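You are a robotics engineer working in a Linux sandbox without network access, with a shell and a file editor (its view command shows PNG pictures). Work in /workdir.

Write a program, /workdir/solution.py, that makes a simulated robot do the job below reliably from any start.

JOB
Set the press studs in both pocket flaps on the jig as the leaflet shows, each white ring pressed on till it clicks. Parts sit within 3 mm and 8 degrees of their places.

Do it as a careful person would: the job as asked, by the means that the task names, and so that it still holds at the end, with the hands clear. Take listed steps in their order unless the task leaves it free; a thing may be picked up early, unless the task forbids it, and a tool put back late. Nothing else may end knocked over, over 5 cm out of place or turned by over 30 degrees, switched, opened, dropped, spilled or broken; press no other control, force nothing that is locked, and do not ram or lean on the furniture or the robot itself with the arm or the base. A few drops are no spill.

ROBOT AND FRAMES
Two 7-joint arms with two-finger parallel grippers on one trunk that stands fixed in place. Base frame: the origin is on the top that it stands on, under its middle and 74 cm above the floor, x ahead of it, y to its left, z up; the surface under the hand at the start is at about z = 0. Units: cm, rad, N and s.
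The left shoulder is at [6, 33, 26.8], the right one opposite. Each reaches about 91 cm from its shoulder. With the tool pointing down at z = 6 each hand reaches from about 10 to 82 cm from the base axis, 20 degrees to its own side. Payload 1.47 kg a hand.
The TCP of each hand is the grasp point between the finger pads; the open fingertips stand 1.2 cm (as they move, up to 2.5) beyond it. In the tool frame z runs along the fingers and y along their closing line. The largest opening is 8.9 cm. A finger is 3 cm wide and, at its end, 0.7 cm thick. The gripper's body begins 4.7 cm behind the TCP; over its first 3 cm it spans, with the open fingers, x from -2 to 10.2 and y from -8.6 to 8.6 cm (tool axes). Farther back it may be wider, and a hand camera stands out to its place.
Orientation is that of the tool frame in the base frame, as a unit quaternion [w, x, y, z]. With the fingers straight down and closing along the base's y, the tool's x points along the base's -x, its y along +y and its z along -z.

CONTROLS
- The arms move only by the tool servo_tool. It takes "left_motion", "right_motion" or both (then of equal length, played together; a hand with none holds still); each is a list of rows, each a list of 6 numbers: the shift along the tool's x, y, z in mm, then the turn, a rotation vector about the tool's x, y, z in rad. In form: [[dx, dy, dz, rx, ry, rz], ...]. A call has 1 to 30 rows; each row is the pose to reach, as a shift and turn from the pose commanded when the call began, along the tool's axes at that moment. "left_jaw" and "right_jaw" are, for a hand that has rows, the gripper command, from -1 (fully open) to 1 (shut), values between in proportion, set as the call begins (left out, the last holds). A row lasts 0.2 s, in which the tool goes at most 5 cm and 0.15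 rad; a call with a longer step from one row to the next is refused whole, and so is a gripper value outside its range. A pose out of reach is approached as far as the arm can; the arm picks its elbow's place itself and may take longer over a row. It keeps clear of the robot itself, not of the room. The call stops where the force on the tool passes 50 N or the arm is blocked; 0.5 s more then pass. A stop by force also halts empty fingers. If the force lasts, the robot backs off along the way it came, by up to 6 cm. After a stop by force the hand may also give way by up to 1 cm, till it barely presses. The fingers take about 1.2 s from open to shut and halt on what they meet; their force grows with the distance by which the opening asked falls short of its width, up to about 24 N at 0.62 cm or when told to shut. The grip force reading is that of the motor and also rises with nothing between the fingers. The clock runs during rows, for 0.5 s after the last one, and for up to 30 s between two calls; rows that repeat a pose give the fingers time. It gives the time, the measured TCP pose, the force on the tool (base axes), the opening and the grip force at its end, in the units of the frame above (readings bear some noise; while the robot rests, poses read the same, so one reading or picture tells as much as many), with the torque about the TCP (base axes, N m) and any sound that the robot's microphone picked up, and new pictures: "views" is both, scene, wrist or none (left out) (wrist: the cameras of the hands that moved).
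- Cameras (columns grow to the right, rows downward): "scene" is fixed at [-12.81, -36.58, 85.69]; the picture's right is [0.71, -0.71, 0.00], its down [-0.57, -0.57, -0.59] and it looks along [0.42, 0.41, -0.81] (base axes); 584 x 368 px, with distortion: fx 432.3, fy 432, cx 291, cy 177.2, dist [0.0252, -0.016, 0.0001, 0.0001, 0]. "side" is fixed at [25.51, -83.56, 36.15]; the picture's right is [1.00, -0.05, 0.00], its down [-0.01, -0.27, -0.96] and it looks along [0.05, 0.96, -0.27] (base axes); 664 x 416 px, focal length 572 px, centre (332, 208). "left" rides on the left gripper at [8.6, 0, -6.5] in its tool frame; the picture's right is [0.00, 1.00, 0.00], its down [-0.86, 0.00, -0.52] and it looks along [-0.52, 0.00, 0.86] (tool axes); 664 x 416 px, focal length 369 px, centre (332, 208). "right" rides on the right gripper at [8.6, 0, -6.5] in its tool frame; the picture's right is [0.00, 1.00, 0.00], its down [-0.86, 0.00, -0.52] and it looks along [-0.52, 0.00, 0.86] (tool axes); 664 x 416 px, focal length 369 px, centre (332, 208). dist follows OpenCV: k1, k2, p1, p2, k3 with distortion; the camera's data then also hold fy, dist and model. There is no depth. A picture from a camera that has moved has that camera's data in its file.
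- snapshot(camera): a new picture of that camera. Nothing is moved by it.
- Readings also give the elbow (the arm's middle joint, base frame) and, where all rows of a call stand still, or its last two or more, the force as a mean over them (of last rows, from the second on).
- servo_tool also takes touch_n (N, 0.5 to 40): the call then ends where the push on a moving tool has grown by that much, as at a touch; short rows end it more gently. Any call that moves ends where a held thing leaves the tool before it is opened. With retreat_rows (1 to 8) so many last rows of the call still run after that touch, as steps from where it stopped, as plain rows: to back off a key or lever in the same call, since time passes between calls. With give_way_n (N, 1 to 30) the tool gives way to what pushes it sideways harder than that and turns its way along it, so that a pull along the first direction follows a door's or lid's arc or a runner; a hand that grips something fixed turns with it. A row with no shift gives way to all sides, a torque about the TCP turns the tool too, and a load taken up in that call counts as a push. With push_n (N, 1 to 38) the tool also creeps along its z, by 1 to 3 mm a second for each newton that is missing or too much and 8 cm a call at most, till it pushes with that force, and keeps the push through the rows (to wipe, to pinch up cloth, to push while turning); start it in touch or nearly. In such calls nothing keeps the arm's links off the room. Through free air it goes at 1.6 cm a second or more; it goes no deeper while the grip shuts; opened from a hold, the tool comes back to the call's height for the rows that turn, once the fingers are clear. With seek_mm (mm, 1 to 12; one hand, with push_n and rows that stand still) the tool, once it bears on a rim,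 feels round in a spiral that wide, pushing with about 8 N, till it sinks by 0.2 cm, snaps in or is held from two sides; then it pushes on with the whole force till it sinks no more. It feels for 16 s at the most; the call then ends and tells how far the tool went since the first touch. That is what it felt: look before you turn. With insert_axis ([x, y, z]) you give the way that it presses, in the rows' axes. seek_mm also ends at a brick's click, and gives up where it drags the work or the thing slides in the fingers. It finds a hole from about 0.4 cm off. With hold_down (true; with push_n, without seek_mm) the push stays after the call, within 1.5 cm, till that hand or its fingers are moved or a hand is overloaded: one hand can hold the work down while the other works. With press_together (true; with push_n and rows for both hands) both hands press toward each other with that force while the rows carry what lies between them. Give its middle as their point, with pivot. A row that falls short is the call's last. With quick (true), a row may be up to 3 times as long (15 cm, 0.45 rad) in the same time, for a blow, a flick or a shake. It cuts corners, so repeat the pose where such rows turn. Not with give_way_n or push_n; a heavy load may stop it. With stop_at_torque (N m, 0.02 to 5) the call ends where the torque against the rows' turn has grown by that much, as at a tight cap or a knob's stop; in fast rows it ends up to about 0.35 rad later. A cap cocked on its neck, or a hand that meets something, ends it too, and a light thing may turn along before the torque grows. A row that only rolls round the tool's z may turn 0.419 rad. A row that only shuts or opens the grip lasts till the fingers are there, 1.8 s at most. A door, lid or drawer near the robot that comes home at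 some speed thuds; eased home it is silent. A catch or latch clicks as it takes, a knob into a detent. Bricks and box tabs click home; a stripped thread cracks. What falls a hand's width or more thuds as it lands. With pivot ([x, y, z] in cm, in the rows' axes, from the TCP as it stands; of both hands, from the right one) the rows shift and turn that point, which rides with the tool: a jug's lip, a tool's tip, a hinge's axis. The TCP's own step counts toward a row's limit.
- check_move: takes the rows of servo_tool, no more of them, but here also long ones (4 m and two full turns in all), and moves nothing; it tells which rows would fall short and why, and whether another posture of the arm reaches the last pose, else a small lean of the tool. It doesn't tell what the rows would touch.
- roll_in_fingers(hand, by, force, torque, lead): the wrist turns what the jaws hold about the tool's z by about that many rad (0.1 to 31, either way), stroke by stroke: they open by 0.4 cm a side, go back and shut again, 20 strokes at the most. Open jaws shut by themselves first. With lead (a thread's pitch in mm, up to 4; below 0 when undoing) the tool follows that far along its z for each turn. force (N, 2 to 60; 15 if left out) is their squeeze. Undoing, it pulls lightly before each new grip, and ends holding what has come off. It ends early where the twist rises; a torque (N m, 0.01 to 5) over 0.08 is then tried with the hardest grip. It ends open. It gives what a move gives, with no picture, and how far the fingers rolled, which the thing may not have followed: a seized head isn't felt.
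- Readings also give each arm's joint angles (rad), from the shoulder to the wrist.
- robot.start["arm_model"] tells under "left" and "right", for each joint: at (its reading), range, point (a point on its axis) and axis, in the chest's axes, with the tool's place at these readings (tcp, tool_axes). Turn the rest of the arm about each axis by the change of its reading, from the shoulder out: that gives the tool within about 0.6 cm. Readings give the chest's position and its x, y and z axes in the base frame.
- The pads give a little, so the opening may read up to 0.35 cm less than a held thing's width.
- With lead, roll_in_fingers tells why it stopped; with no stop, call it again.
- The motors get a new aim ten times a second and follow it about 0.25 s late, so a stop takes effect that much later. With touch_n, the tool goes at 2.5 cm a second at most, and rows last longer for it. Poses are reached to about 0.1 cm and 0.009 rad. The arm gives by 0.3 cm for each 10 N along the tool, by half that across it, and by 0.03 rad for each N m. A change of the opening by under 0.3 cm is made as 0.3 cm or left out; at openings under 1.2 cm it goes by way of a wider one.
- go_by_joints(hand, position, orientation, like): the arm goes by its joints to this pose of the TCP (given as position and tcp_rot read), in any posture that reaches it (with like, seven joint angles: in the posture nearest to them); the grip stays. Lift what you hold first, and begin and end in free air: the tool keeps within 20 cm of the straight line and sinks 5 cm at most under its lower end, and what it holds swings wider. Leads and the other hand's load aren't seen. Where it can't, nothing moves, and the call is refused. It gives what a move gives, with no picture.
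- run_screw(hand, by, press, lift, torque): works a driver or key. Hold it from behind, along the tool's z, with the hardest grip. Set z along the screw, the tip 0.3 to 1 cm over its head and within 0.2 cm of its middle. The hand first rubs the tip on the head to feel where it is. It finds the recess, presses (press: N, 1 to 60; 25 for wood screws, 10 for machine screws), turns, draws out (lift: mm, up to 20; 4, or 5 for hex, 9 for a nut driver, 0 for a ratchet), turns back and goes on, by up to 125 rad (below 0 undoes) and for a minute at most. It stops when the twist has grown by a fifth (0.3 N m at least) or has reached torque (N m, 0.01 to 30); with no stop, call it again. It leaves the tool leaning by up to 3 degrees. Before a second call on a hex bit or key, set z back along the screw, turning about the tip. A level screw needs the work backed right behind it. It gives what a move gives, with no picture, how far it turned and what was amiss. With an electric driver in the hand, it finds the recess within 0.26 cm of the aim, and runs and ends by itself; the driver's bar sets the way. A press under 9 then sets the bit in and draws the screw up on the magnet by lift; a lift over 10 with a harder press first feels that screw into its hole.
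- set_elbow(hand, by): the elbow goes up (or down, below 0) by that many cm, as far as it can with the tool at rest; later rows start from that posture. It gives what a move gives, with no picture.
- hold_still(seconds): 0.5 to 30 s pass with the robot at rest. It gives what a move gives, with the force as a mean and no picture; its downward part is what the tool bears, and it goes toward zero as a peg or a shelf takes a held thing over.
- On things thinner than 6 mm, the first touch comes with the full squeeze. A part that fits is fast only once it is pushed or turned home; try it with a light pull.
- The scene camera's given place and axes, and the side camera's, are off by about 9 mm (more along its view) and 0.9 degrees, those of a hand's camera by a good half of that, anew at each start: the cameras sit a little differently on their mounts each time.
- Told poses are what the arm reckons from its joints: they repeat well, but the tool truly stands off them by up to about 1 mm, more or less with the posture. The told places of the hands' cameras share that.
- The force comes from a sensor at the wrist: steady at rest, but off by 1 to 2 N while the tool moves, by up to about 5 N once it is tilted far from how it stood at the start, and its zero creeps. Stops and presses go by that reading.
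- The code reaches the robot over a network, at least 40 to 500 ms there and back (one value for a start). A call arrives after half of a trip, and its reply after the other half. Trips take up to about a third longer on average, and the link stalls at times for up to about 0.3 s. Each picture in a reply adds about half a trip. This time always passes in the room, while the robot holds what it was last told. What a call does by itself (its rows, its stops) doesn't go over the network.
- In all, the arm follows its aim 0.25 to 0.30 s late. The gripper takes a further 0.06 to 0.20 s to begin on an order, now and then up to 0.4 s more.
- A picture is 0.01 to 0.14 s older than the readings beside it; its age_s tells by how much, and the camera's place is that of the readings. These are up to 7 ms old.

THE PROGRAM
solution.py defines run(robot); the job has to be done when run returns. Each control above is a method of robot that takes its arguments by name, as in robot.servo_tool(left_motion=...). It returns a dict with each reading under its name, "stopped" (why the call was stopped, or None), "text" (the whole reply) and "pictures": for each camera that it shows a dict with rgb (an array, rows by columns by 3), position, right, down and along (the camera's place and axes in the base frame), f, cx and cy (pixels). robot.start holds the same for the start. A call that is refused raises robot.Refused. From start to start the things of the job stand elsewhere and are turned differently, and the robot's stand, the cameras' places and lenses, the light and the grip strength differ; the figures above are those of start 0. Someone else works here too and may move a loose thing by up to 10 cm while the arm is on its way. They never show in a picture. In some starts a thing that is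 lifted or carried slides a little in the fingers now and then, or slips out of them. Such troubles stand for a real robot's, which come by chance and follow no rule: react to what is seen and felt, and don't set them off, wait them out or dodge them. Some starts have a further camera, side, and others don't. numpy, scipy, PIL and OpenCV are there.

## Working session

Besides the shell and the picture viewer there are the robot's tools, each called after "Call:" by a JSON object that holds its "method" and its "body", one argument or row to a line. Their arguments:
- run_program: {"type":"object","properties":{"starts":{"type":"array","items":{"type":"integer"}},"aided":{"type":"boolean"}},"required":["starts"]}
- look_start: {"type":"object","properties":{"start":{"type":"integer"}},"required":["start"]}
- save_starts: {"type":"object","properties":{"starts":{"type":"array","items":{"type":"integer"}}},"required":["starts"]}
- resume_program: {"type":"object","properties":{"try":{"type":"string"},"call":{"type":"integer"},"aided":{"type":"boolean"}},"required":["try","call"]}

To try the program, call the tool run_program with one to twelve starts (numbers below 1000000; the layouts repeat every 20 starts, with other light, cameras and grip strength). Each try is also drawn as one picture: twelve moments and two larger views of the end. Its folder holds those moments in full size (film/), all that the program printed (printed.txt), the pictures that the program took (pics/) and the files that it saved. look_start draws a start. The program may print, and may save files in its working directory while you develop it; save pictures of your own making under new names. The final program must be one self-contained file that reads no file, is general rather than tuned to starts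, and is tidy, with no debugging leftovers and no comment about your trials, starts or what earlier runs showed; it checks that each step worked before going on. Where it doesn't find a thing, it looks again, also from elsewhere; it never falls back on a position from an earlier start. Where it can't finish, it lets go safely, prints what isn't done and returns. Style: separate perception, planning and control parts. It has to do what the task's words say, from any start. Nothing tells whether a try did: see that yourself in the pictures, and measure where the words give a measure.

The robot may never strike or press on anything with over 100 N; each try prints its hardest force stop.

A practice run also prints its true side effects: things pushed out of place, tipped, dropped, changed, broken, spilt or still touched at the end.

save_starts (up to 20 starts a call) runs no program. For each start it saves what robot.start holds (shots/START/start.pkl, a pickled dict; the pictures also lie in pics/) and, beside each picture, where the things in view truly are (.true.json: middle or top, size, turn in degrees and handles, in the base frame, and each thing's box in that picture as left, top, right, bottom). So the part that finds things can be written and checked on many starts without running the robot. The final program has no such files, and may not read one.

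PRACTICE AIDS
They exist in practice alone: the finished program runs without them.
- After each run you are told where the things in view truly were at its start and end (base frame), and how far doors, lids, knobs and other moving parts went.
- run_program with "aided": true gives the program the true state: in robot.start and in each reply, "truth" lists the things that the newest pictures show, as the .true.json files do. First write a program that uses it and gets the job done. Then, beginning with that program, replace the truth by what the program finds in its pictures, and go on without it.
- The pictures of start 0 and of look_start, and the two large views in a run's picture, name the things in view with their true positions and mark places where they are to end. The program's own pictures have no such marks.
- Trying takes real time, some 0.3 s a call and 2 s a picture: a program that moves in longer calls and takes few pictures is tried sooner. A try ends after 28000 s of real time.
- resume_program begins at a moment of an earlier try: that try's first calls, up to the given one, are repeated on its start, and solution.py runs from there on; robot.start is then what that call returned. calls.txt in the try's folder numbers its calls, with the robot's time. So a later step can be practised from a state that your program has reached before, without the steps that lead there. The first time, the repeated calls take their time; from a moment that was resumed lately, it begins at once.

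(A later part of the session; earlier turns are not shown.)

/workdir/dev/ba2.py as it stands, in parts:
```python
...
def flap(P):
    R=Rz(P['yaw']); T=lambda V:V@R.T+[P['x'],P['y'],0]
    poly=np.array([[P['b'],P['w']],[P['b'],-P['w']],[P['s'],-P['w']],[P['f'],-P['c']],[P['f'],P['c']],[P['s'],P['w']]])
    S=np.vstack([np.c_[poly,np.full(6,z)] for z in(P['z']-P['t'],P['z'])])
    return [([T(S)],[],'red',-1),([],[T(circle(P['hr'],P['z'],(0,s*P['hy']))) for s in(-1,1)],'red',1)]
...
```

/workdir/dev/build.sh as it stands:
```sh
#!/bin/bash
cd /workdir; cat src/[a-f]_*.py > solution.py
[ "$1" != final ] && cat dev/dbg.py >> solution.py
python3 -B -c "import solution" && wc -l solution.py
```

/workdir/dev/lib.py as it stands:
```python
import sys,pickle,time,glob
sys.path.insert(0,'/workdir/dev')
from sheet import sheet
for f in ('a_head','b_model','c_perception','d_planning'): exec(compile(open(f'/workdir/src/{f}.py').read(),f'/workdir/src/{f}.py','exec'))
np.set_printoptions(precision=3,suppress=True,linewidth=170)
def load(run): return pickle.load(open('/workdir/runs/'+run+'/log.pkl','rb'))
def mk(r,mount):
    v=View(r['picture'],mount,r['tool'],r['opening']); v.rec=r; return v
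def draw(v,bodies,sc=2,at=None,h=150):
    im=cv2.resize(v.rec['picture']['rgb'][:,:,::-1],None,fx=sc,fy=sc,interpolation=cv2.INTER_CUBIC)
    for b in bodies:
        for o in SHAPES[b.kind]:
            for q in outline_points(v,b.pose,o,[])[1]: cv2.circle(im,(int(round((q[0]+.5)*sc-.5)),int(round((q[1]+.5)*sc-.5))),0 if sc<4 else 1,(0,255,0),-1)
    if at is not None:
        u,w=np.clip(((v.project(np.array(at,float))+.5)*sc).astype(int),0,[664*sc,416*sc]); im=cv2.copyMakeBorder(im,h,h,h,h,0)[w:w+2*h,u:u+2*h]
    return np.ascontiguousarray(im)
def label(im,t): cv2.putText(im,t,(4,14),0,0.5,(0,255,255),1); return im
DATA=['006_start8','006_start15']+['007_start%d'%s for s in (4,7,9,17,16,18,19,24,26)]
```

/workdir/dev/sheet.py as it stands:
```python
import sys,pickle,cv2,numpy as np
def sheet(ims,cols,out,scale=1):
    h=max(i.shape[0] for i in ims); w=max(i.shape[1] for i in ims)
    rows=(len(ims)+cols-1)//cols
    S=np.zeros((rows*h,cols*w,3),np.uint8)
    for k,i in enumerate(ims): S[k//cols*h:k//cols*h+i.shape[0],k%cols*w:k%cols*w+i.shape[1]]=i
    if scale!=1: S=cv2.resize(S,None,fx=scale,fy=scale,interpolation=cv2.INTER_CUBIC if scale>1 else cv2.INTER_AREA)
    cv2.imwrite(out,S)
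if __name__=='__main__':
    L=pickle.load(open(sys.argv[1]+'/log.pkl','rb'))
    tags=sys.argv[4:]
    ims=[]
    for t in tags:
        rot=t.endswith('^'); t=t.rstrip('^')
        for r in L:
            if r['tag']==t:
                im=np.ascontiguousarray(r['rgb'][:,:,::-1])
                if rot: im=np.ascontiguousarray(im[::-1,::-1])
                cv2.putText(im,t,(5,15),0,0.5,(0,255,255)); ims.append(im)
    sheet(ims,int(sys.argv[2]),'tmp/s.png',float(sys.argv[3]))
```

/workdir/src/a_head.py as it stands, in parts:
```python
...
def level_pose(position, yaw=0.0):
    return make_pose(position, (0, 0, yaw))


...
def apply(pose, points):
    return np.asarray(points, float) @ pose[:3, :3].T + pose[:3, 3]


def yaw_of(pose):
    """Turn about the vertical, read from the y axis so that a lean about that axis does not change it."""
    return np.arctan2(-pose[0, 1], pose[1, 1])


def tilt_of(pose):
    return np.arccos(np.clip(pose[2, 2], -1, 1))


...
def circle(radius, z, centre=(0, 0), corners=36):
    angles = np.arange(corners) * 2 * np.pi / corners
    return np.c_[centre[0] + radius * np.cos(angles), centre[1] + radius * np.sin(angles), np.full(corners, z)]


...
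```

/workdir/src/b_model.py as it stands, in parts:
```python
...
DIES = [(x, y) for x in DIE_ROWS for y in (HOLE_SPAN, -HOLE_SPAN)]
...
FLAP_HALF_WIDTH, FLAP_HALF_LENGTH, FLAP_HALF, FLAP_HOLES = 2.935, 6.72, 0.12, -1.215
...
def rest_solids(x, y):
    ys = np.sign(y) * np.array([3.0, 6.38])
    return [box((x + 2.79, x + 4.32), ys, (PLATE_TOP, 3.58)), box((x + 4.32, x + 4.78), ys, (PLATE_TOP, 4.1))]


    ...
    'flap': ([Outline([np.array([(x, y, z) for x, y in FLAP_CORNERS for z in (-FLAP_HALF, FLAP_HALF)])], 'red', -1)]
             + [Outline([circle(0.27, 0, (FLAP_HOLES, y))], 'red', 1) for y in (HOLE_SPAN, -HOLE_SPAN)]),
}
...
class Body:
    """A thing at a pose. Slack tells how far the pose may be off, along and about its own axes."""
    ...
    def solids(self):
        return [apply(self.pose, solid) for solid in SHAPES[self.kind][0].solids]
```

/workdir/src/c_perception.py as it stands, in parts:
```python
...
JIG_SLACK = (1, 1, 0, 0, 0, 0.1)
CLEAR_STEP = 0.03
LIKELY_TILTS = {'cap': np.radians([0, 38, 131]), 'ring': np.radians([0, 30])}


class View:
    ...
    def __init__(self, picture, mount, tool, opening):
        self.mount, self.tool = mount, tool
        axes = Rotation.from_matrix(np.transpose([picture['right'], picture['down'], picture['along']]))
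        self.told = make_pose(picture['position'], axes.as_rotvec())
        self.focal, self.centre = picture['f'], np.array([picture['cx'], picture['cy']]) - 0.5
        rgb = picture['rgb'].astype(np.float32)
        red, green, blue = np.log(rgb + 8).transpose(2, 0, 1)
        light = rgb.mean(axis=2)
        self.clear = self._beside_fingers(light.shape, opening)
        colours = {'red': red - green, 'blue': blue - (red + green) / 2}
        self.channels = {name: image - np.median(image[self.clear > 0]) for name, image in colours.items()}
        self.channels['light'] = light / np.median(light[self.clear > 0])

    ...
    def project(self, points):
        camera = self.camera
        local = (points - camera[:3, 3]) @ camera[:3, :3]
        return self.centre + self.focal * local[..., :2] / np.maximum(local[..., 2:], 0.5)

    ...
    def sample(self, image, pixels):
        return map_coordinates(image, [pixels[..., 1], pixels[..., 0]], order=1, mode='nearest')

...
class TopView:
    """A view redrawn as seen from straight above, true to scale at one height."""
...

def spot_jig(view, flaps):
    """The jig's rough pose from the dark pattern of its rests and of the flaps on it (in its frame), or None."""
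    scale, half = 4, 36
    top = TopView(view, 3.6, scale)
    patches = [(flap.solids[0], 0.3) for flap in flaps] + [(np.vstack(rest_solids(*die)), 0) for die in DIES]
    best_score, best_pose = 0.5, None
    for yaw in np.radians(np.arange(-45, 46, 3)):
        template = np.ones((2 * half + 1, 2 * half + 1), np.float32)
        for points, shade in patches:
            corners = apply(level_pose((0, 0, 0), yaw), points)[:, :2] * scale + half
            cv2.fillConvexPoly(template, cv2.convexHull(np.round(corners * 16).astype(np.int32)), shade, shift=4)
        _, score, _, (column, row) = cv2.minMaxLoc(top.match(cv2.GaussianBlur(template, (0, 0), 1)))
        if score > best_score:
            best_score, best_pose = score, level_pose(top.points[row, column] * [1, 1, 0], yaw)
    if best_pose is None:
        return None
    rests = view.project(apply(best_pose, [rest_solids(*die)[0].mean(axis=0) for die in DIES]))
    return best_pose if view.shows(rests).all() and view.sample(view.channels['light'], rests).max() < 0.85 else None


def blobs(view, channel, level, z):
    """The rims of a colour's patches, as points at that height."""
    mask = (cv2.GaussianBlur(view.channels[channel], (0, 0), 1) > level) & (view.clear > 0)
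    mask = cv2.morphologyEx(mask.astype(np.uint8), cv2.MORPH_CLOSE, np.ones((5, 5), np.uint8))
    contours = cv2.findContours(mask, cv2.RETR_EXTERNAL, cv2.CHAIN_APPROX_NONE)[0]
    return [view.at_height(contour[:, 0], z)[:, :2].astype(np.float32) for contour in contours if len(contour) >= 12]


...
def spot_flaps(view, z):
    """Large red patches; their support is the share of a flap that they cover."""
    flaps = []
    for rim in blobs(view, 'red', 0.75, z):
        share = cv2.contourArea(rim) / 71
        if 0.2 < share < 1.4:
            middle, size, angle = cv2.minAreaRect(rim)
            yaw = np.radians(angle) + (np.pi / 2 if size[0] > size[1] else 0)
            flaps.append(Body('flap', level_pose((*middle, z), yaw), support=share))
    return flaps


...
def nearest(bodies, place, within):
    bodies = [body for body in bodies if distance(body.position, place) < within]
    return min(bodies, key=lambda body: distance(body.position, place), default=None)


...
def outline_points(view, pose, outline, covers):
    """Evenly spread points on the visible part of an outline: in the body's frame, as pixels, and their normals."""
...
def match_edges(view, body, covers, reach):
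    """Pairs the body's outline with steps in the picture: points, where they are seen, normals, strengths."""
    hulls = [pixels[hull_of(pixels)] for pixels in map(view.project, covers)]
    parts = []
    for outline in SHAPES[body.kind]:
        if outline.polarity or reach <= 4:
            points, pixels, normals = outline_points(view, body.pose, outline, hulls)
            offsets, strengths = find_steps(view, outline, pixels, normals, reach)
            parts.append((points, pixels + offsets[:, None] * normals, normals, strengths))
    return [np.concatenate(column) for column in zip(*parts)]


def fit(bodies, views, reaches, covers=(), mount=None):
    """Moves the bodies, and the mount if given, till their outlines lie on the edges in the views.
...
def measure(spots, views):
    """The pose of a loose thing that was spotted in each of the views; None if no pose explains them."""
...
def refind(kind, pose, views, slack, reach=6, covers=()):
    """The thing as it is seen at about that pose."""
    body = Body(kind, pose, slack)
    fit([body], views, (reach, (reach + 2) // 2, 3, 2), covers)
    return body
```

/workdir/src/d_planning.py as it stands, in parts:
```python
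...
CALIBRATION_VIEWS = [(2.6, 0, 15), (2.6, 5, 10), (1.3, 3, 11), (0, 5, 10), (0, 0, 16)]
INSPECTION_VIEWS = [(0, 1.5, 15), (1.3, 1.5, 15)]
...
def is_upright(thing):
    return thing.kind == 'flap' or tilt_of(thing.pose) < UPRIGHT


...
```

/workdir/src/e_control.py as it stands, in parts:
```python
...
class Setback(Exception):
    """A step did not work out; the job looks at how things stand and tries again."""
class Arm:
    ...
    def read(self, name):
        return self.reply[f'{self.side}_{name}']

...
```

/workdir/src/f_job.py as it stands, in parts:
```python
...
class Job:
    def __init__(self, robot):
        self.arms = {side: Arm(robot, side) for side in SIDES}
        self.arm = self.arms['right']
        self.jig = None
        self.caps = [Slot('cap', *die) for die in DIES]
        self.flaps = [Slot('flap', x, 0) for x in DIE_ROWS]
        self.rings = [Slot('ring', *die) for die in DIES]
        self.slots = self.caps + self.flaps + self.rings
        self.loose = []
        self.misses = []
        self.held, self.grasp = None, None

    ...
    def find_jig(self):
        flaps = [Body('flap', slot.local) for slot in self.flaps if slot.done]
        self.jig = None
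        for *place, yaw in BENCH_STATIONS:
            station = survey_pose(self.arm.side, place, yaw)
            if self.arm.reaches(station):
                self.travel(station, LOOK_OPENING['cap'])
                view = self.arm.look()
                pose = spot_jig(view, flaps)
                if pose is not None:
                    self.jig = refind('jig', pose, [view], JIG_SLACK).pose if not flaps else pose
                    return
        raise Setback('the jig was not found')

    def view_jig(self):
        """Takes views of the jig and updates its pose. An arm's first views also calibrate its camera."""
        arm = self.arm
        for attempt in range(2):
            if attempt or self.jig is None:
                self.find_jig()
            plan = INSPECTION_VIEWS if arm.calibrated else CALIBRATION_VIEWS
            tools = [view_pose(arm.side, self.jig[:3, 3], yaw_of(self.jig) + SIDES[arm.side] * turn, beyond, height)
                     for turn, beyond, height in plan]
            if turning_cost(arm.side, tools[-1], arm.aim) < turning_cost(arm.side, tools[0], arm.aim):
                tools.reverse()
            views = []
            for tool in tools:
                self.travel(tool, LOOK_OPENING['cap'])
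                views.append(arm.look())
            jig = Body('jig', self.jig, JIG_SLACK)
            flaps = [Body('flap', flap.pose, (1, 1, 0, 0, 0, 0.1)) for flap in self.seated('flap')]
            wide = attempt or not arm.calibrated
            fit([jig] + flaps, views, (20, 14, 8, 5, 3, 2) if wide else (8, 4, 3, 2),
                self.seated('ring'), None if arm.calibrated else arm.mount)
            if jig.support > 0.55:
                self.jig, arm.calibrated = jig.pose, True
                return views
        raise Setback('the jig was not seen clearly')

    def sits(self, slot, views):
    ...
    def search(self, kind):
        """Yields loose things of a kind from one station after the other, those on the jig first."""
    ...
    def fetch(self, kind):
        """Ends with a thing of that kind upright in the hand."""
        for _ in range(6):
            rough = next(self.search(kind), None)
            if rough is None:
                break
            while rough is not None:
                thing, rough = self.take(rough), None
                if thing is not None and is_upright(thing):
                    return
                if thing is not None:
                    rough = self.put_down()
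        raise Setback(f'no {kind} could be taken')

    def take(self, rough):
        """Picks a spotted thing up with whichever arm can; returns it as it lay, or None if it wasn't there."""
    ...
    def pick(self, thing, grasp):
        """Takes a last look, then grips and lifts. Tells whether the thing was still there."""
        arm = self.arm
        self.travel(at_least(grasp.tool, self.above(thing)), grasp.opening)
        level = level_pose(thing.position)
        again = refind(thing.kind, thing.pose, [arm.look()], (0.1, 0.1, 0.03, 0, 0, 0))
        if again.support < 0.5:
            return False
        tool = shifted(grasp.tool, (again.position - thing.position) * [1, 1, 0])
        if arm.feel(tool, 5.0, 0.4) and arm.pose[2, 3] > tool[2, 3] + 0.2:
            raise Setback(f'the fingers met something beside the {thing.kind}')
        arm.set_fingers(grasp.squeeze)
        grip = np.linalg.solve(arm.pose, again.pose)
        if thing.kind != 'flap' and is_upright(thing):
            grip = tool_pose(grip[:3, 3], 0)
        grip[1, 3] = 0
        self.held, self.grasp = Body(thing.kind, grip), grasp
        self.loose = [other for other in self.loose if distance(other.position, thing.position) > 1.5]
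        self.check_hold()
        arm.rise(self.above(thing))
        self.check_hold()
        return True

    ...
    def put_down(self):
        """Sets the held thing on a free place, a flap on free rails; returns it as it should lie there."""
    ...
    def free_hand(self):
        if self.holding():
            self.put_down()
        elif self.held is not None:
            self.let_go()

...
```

```bash
cd /workdir && cut -c1-170 runs/008_start2/trace.txt | sed -n 128,200p | grep -v servo_tool
```

```text
125   199  refind [v34 v35] <cap [34.3   3.68  3.6 ] yaw 0 tilt 3.0 sup 0.82> step [-0.05 -0.04  0.05 -0.01 -0.05 -0.  ]
125   199  refind [v34 v35] <cap [34.38 -2.67  3.56] yaw 0 tilt 2.7 sup 0.99> step [-0.    0.01  0.01 -0.03 -0.03  0.  ]
125   199  refind [v34 v35] <cap [25.89  3.67  3.67] yaw 0 tilt 3.7 sup 0.87> step [-0.06 -0.01  0.12  0.03 -0.06 -0.  ]
125   199  refind [v34 v35] <cap [26.02 -2.78  3.56] yaw 0 tilt 1.2 sup 0.85> step [ 0.03 -0.06  0.01 -0.01  0.02  0.  ]
125   199  state cccc------ jig [31.17  0.5   0.  ] y0 l0 mount [-0.27  0.09  1.05 -0.39 -0.32  0.24]
125   199 work_on the far flap
125   199  fetch flap
128   204   spot_loose v36 -> [<flap [ 42.29 -18.49   2.4 ] yaw 177 tilt 0.0 sup 1.06> <flap [42.08 19.55  2.4 ] yaw 4 tilt 0.0 sup 1.06> <ring [ 25.81 -21.03   1.89] yaw
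128   204   take <flap [42.08 19.55  2.4 ] yaw 4 tilt 0.0 sup 1.06>
128   204    use right
128   204    look_closely <flap [42.08 19.55  2.4 ] yaw 4 tilt 0.0 sup 1.06>
134   211     -> <flap [42.53 19.28  2.3 ] yaw 3 tilt 9.2 sup 0.68>
135   211    pick <flap [42.53 19.28  2.3 ] yaw 3 tilt 9.2 sup 0.68> <grasp [42.78 19.31  3.85] y-87 l-1 open 7.2 cost 0.0>
137   214     truth [('flap', [42.2, 19.5, 2.4], 0)]
137   214     refind [v39] <flap [42.59 19.37  2.29] yaw 3 tilt 9.2 sup 0.27> step [ 0.06  0.08 -0.    0.   -0.   -0.  ]
137   214     -> False
140   219   spot_loose v40 -> [<flap [ 42.3  -18.48   2.4 ] yaw 177 tilt 0.0 sup 1.06> <flap [42.09 19.56  2.4 ] yaw 4 tilt 0.0 sup 1.06> <ring [ 25.77 -21.01   1.89] yaw
140   219   take <flap [42.09 19.56  2.4 ] yaw 4 tilt 0.0 sup 1.06>
140   219    use right
140   219    look_closely <flap [42.09 19.56  2.4 ] yaw 4 tilt 0.0 sup 1.06>
149   231     -> <flap [42.17 19.52  2.39] yaw 4 tilt 2.5 sup 0.75>
150   231    pick <flap [42.17 19.52  2.39] yaw 4 tilt 2.5 sup 0.75> <grasp [42.23 19.54  3.95] y-86 l-1 open 7.2 cost 0.0>
152   233     truth [('flap', [42.2, 19.5, 2.4], 0)]
152   233     refind [v44] <flap [42.17 19.5   2.4 ] yaw 4 tilt 2.5 sup 0.70> step [ 0.   -0.02  0.01  0.   -0.   -0.  ]
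155   240     -> True
155   240     grip [0.01 0.   1.59] axis [ 0. -0. -1.]
155   240    -> <flap [42.17 19.52  2.39] yaw 4 tilt 2.5 sup 0.75>
155   240  carry_over the far flap -1.57
157   243   truth [('flap', [35.7, 0.6, 7.5], 3)]
157   243   refind [v45] <flap [35.64  0.55  7.5 ] yaw 0 tilt 2.9 sup 0.73> step [ 0.    0.    0.05  0.01 -0.05  0.  ]
157   243   -> v45
157   243   grip [0.01 0.   1.54] axis [-0.01 -0.05 -1.  ]
157   243  lower_to [35.66  0.54  5.28] y-90 l-1 1.60 0.10
159   249   -> -0.00
159   249  let_go 
161   252 inspect_jig 
165   258  fit [v46 v47] [<jig [31.15  0.5   0.  ] yaw 0 tilt 0.0 sup 0.67>]
165   258  refind [v46 v47] <flap [35.56  0.61  3.81] yaw 0 tilt 1.0 sup 0.75> step [-0.01  0.08  0.07  0.   -0.02  0.  ]
165   258  refind [v46 v47] <prong [34.34  3.76  3.55] yaw 0 tilt 0.0 sup 1.00> step [ 0.    0.05  0.    0.    0.   -0.  ]
165   258  refind [v46 v47] <prong [34.37 -2.64  3.55] yaw 0 tilt 0.0 sup 1.00> step [ 0.    0.04  0.    0.    0.   -0.  ]
165   258  refind [v46 v47] <cap [25.87  3.66  3.66] yaw 0 tilt 2.8 sup 0.88> step [-0.06 -0.01  0.11  0.03 -0.04  0.  ]
165   258  refind [v46 v47] <cap [26.   -2.8   3.53] yaw 0 tilt 1.5 sup 0.88> step [ 0.03 -0.07 -0.02 -0.02  0.02 -0.  ]
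165   258  state ccccf----- jig [31.15  0.5   0.  ] y0 l0 mount [-0.27  0.09  1.05 -0.39 -0.32  0.24]
165   258 work_on the near flap
165   258  fetch flap
168   262   spot_loose v48 -> [<flap [ 42.27 -18.51   2.4 ] yaw 178 tilt 0.0 sup 1.06> <ring [ 25.77 -21.1    1.89] yaw -0 tilt 0.0 sup 0.77> <ring [ 31.75 -21.02   1.89]
168   262   take <flap [ 42.27 -18.51   2.4 ] yaw 178 tilt 0.0 sup 1.06>
168   262    use right
168   262    look_closely <flap [ 42.27 -18.51   2.4 ] yaw 178 tilt 0.0 sup 1.06>
174   269     -> <flap [ 42.2  -18.49   2.43] yaw -3 tilt 1.2 sup 0.85>
175   269    pick <flap [ 42.2  -18.49   2.43] yaw -3 tilt 1.2 sup 0.85> <grasp [ 42.24 -18.48   4.  ] y-93 l-0 open 7.2 cost 0.0>
177   271     truth [('flap', [42.2, -18.5, 2.4], 0)]
177   271     refind [v51] <flap [ 42.2  -18.51   2.44] yaw -3 tilt 1.2 sup 0.87> step [ 0.   -0.02  0.01 -0.    0.   -0.  ]
180   279     -> True
180   279     grip [-0.04  0.    1.57] axis [ 0.  0. -1.]
180   279    -> <flap [ 42.2  -18.49   2.43] yaw -3 tilt 1.2 sup 0.85>
180   279  carry_over the near flap -1.56
182   282   truth [('flap', [27.3, 0.6, 7.5], 2)]
182   282   refind [v52] <flap [27.23  0.57  7.44] yaw 0 tilt 1.5 sup 0.75> step [ 0.    0.04 -0.06  0.01 -0.03 -0.  ]
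182   282   -> v52
182   282   grip [-0.    0.    1.63] axis [-0.01 -0.02 -1.  ]
182   282  lower_to [27.2   0.49  5.37] y-89 l-0 1.60 0.10
184   288   -> -0.03
184   288  let_go 
186   291 inspect_jig 
190   298  fit [v53 v54] [<jig [31.14  0.51  0.  ] yaw 0 tilt 0.0 sup 0.38> <flap [35.57  0.63  3.74] yaw 0 tilt 0.0 sup 0.71>]
190   298  find_jig 
209   326   !! find_jig Setback('the jig was not found')
```

```bash
cd /workdir && cat > dev/t1.py <<'E'
from lib import *
L=load('008_start2')['views']
ims=[]
for k in (37,38,44,45,53,54):
    v=mk(L[k],L[k]['mount'])
    bs=[Body(b[0],b[1]) for b in L[k].get('bodies',[])]
    if k in (37,38): bs=[Body('flap',level_pose((42.17,19.52,2.42),np.radians(4)))]
    if k in (53,54): bs=[Body('jig',level_pose((31.16,0.5,0)))]
    ims.append(label(draw(v,bs,1),str(k)))
sheet(ims,2,'/workdir/tmp/s.png',1.0)
E
cd dev && python3 t1.py
```

```text
(no output)
```

View /workdir/tmp/s.png

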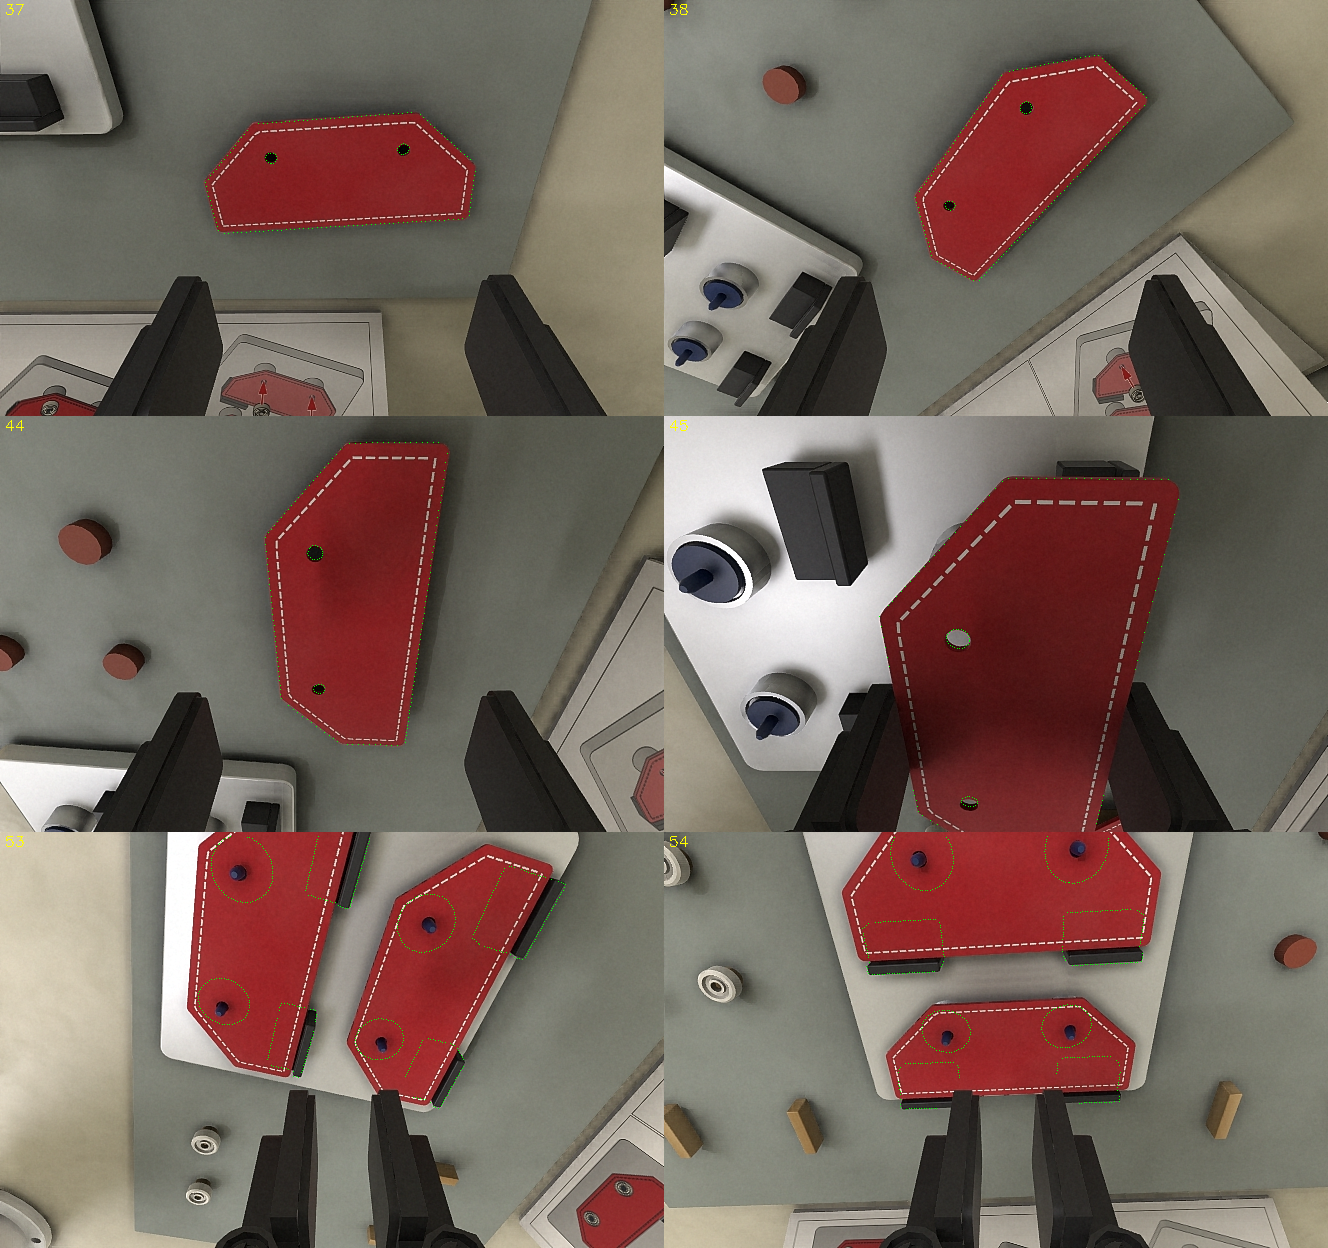

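```bash
cd /workdir && python3 - <<'E'
import re
p='src/c_perception.py'; s=open(p).read()
s=s.replace("""        colours = {'red': red - green, 'blue': blue - (red + green) / 2}
""","""        unstitched = cv2.morphologyEx(red - green, cv2.MORPH_CLOSE, cv2.getStructuringElement(cv2.MORPH_ELLIPSE, (7, 7)))
        colours = {'red': unstitched, 'blue': blue - (red + green) / 2}
""")
open(p,'w').write(s)
E
cat > dev/t2.py <<'E'
from lib import *
L=load('008_start2')['views']
def V(k): return mk(L[k],L[k]['mount'])
ims=[]
for a,b,pl in ((37,38,(42.1,19.5)),(41,42,(42.1,19.5)),(42,43,(42.1,19.5)),(49,50,(42.2,-18.5))):
    vs=[V(a),V(b)]
    sp=[nearest(spot_flaps(v,2.4),pl,6) for v in vs]
    print([(s.position,np.degrees(yaw_of(s.pose)).round(),round(s.support,2)) for s in sp])
    t=measure(sp,vs); print(t.position,np.degrees(yaw_of(t.pose)),np.degrees(tilt_of(t.pose)),t.support)
    for v in vs:
        pts,seen,n,st=match_edges(v,t,[],3)
        px=v.project(apply(t.pose,pts)); m=((seen-px)*n).sum(1)
        im=cv2.resize(np.ascontiguousarray(v.rec['picture']['rgb'][:,:,::-1]),None,fx=1,fy=1)
        for q,mm,nn,ss in zip(px,m,n,st):
            cv2.line(im,tuple(np.round(q).astype(int)),tuple(np.round(q+10*mm*nn).astype(int)),(0,255,0) if ss>0.03 else (255,0,0),1)
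        ims.append(im)
sheet(ims[:2]+ims[-2:],2,'/workdir/tmp/s.png',1.0)
E
cd dev && python3 t2.py
```

```text
[(array([42.181, 19.5  ,  2.4  ]), np.float64(3.0), 1.0), (array([42.165, 19.497,  2.4  ]), np.float64(3.0), 1.0)]
[42.15  19.524  2.426] 3.1582817800651513 0.21881825584884385 0.8604651162790697
[(array([42.164, 19.507,  2.4  ]), np.float64(3.0), 0.99), (array([42.194, 19.478,  2.4  ]), np.float64(3.0), 1.0)]
[42.157 19.513  2.417] 3.169038963075584 0.13006671948503445 0.8367346938775511
[(array([42.194, 19.478,  2.4  ]), np.float64(3.0), 1.0), (array([42.142, 19.476,  2.4  ]), np.float64(3.0), 1.0)]
[42.17  19.543  2.497] 3.216715892269008 0.5056483775486265 0.8967551622418879
[(array([ 42.224, -18.518,   2.4  ]), np.float64(177.0), 1.0), (array([ 42.194, -18.53 ,   2.4  ]), np.float64(177.0), 1.0)]
[ 42.205 -18.481   2.463] -2.76467710101279 0.6383879980062737 0.911504424778761
```

View /workdir/tmp/s.png

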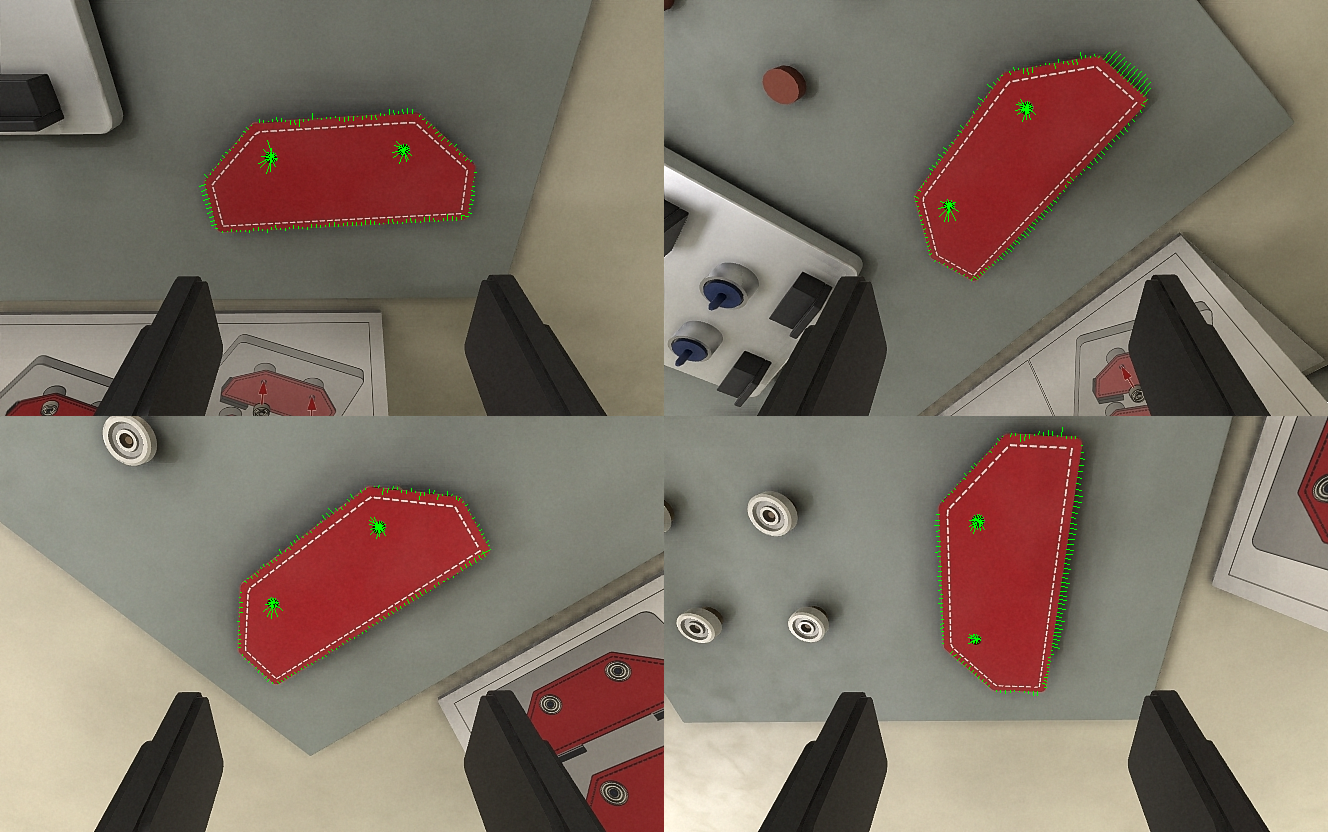

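```bash
cd /workdir && python3 - <<'E'
def sub(p,a,b,n=1):
    s=open(p).read(); assert s.count(a)>=1,(p,a); open(p,'w').write(s.replace(a,b))
c='src/c_perception.py'; f='src/f_job.py'
sub('src/b_model.py',"circle(0.27, 0, (FLAP_HOLES, y))","circle(0.24, 0, (FLAP_HOLES, y))")
sub(c,'''def spot_jig(view, flaps):
    """The jig's rough pose from the dark pattern of its rests and of the flaps on it (in its frame), or None."""
    scale, half = 4, 36
    top = TopView(view, 3.6, scale)
    patches = [(flap.solids[0], 0.3) for flap in flaps] + [(np.vstack(rest_solids(*die)), 0) for die in DIES]
''','''def spot_jig(view):
    """The empty jig's rough pose from the dark pattern of its rests, or None."""
    scale, half = 4, 36
    top = TopView(view, 3.6, scale)
''')
sub(c,'''        for points, shade in patches:
            corners = apply(level_pose((0, 0, 0), yaw), points)[:, :2] * scale + half
            cv2.fillConvexPoly(template, cv2.convexHull(np.round(corners * 16).astype(np.int32)), shade, shift=4)
''','''        for die in DIES:
            corners = apply(level_pose((0, 0, 0), yaw), np.vstack(rest_solids(*die)))[:, :2] * scale + half
            cv2.fillConvexPoly(template, cv2.convexHull(np.round(corners * 16).astype(np.int32)), 0, shift=4)
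''')
sub(c,'''            points, pixels, normals = outline_points(view, body.pose, outline, hulls)
            offsets''','''            points, pixels, normals = outline_points(view, body.pose, outline, hulls)
            if body.kind == 'jig':
                bare = view.sample(view.channels['red'], pixels) < FLAP_RED / 2
                points, pixels, normals = points[bare], pixels[bare], normals[bare]
            offsets''')
sub(c,"CLEAR_STEP = 0.03\n","CLEAR_STEP = 0.03\nFLAP_RED = 0.75\n")
sub(c,"blobs(view, 'red', 0.75, z)","blobs(view, 'red', FLAP_RED, z)")
sub(f,'''        flaps = [Body('flap', slot.local) for slot in self.flaps if slot.done]
        self.jig = None
        for *place''','''        for *place''')
sub(f,'''                pose = spot_jig(view, flaps)
                if pose is not None:
                    self.jig = refind('jig', pose, [view], JIG_SLACK).pose if not flaps else pose
                    return
''','''                pose = spot_jig(view)
                if pose is not None:
                    return refind('jig', pose, [view], JIG_SLACK).pose
''')
sub(f,'''        for attempt in range(2):
            if attempt or self.jig is None:
                self.find_jig()
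            plan = INSPECTION_VIEWS if arm.calibrated else CALIBRATION_VIEWS
''','''        if self.jig is None:
            self.jig = self.find_jig()
        for plan in [INSPECTION_VIEWS] * arm.calibrated + [CALIBRATION_VIEWS]:
''')
sub(f,'''            wide = attempt or not arm.calibrated
            fit([jig] + flaps, views, (20, 14, 8, 5, 3, 2) if wide else (8, 4, 3, 2),
''','''            fit([jig] + flaps, views, (8, 4, 3, 2) if plan is INSPECTION_VIEWS else (20, 14, 8, 5, 3, 2),
''')
sub(f,'''        raise Setback('the jig was not seen clearly')
''','''        if not any(arm.calibrated for arm in self.arms.values()):
            self.jig = None
        raise Setback('the jig was not seen clearly')
''')
sub(f,"        self.misses = []\n","        self.jig_views = []\n")
sub(f,"        level = level_pose(thing.position)\n","")
sub(f,'''        for _ in range(6):
            rough = next(self.search(kind), None)
            if rough is None:
                break
            while rough is not None:
                thing, rough = self.take(rough), None
                if thing is not None and is_upright(thing):
                    return
                if thing is not None:
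                    rough = self.put_down()
        raise''','''        tried = []
        for rough in self.search(kind):
            if nearest(tried, rough.position, 1) is None:
                tried.append(rough)
                thing = self.take(rough)
                if thing is not None and not is_upright(thing):
                    thing = self.take(self.put_down())
                if thing is not None and is_upright(thing):
                    return
                self.free_hand()
        raise''')
E
grep -n "def search" -A12 src/f_job.py; dev/build.sh
```

```text
200:    def search(self, kind):
201-        """Yields loose things of a kind from one station after the other, those on the jig first."""
202-        for x, y, yaw in JIG_STATIONS:
203-            station = survey_pose(self.arm.side, apply(self.jig, (x, y, 0)), yaw)
204-            if not self.arm.reaches(station):
205-                continue
206-            self.travel(station, LOOK_OPENING['cap'])
207-            self.loose = self.spot_loose(self.arm.look())
208-            things = [thing for thing in self.loose if thing.kind == kind]
209-            yield from sorted(things, key=lambda thing: (sides_for(thing.position)[0] != self.arm.side,
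210-                                                         distance(thing.position, self.jig[:3, 3])))
211-
212-    def look_closely(self, rough):
1334 solution.py
```

Call:
{"method": "run_program", "body": {
  "starts": [2,0],
  "aided": true
}}

```text
start 2: the program ran to its end; ended at 457 s after 288 calls; force stops 0; side effects: none; picture: runs/009_start2/film.png
truly, at the start (base frame, cm): sewn pocket flap middle [42.2, 19.5, 2.4], turned -87.0 degrees; sewn pocket flap middle [42.2, -18.5, 2.4], turned -93.0 degrees; stud cap middle [18.5, -0.7, 0.7], turned -18.0 degrees; stud cap middle [28.6, 27.6, 1.6], turned -31.0 degrees; stud cap middle [49.3, 17.0, 1.6], turned 178.0 degrees; stud cap middle [49.3, 10.3, 1.6], turned 168.0 degrees; stud ring middle [25.7, -15.0, 1.9], turned -90.0 degrees; stud ring middle [25.7, -21.0, 1.9], turned -90.0 degrees; stud ring middle [31.7, -15.0, 1.9], turned -90.0 degrees; stud ring middle [31.7, -21.0, 1.9], turned -90.0 degrees; press stud leaflet middle [63.5, 1.5, 13.3], turned -90.0 degrees; press stud board middle [36.2, 0.5, 1.2], turned -90.0 degrees; stud jig middle [31.2, 0.5, 2.5], turned -90.0 degrees
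truly, at the end (base frame, cm): sewn pocket flap middle [35.6, 0.6, 3.8], turned -90.0 degrees; sewn pocket flap middle [27.3, 0.6, 3.8], turned -90.0 degrees; stud cap middle [26.0, 3.8, 4.0], turned 131.0 degrees; stud cap middle [26.1, -2.6, 4.0], turned 12.0 degrees; stud cap middle [34.4, -2.6, 4.0], turned -128.0 degrees; stud cap middle [34.4, 3.7, 4.0], turned -135.0 degrees; stud ring middle [34.4, -2.6, 4.3], turned -90.0 degrees; stud ring middle [26.1, -2.6, 4.3], turned -87.0 degrees; stud ring middle [34.4, 3.7, 4.3], turned -93.0 degrees; stud ring middle [26.0, 3.8, 4.3], turned -94.0 degrees; stud jig middle [31.2, 0.5, 2.5], turned -90.0 degrees; press stud board middle [36.2, 0.5, 1.2], turned -90.0 degrees; press stud leaflet middle [63.5, 1.5, 13.3], turned -90.0 degrees
All four press studs are set.

start 0: the program ran to its end; ended at 863 s after 526 calls; force stops 0; side effects: none; picture: runs/009_start0/film.png
truly, at the start (base frame, cm): sewn pocket flap middle [37.2, 14.5, 2.4], turned -87.0 degrees; sewn pocket flap middle [37.2, -23.5, 2.4], turned -93.0 degrees; stud cap middle [19.3, 22.8, 1.6], turned 38.0 degrees; stud cap middle [11.2, -12.9, 0.7], turned 34.0 degrees; stud cap middle [26.7, 17.0, 2.4], turned -90.0 degrees; stud cap middle [43.7, 13.9, 1.6], turned 101.0 degrees; stud ring middle [20.7, -20.0, 1.9], turned -90.0 degrees; stud ring middle [20.7, -26.0, 1.9], turned -90.0 degrees; stud ring middle [26.7, -20.0, 1.9], turned -90.0 degrees; stud ring middle [26.7, -26.0, 1.9], turned -90.0 degrees; press stud leaflet middle [58.9, -5.2, 13.3], turned -91.0 degrees; press stud board middle [31.2, -4.5, 1.2], turned -90.0 degrees; stud jig middle [26.2, -4.5, 2.5], turned -90.0 degrees
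truly, at the end (base frame, cm): sewn pocket flap middle [30.6, -4.4, 3.8], turned -90.0 degrees; sewn pocket flap middle [22.2, -4.5, 3.8], turned -90.0 degrees; stud cap middle [21.1, -7.7, 4.0], turned -152.0 degrees; stud cap middle [21.0, -1.3, 4.0], turned 46.0 degrees; stud cap middle [29.4, -1.3, 4.0], turned -50.0 degrees; stud cap middle [29.4, -7.6, 4.0], turned 156.0 degrees; stud ring middle [21.0, -1.3, 4.3], turned -94.0 degrees; stud ring middle [21.1, -7.7, 4.3], turned -86.0 degrees; stud ring middle [29.4, -1.3, 4.3], turned -94.0 degrees; stud ring middle [29.4, -7.6, 4.3], turned -90.0 degrees; stud jig middle [26.2, -4.5, 2.5], turned -90.0 degrees; press stud board middle [31.2, -4.5, 1.2], turned -90.0 degrees; press stud leaflet middle [58.9, -5.2, 13.3], turned -91.0 degrees
Trying again: a pose was out of reach
Trying again: stopped in row 5 (right hand): the held thing left the tool; the commanded pose is now the measured one
Trying again: stopped in row 7 (right hand): the held thing left the tool; the commanded pose is now the measured one
Trying again: stopped in row 13 (right hand): the held thing left the tool; the commanded pose is now the measured one
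Trying again: there is no room to take a cap
All four press studs are set.
```

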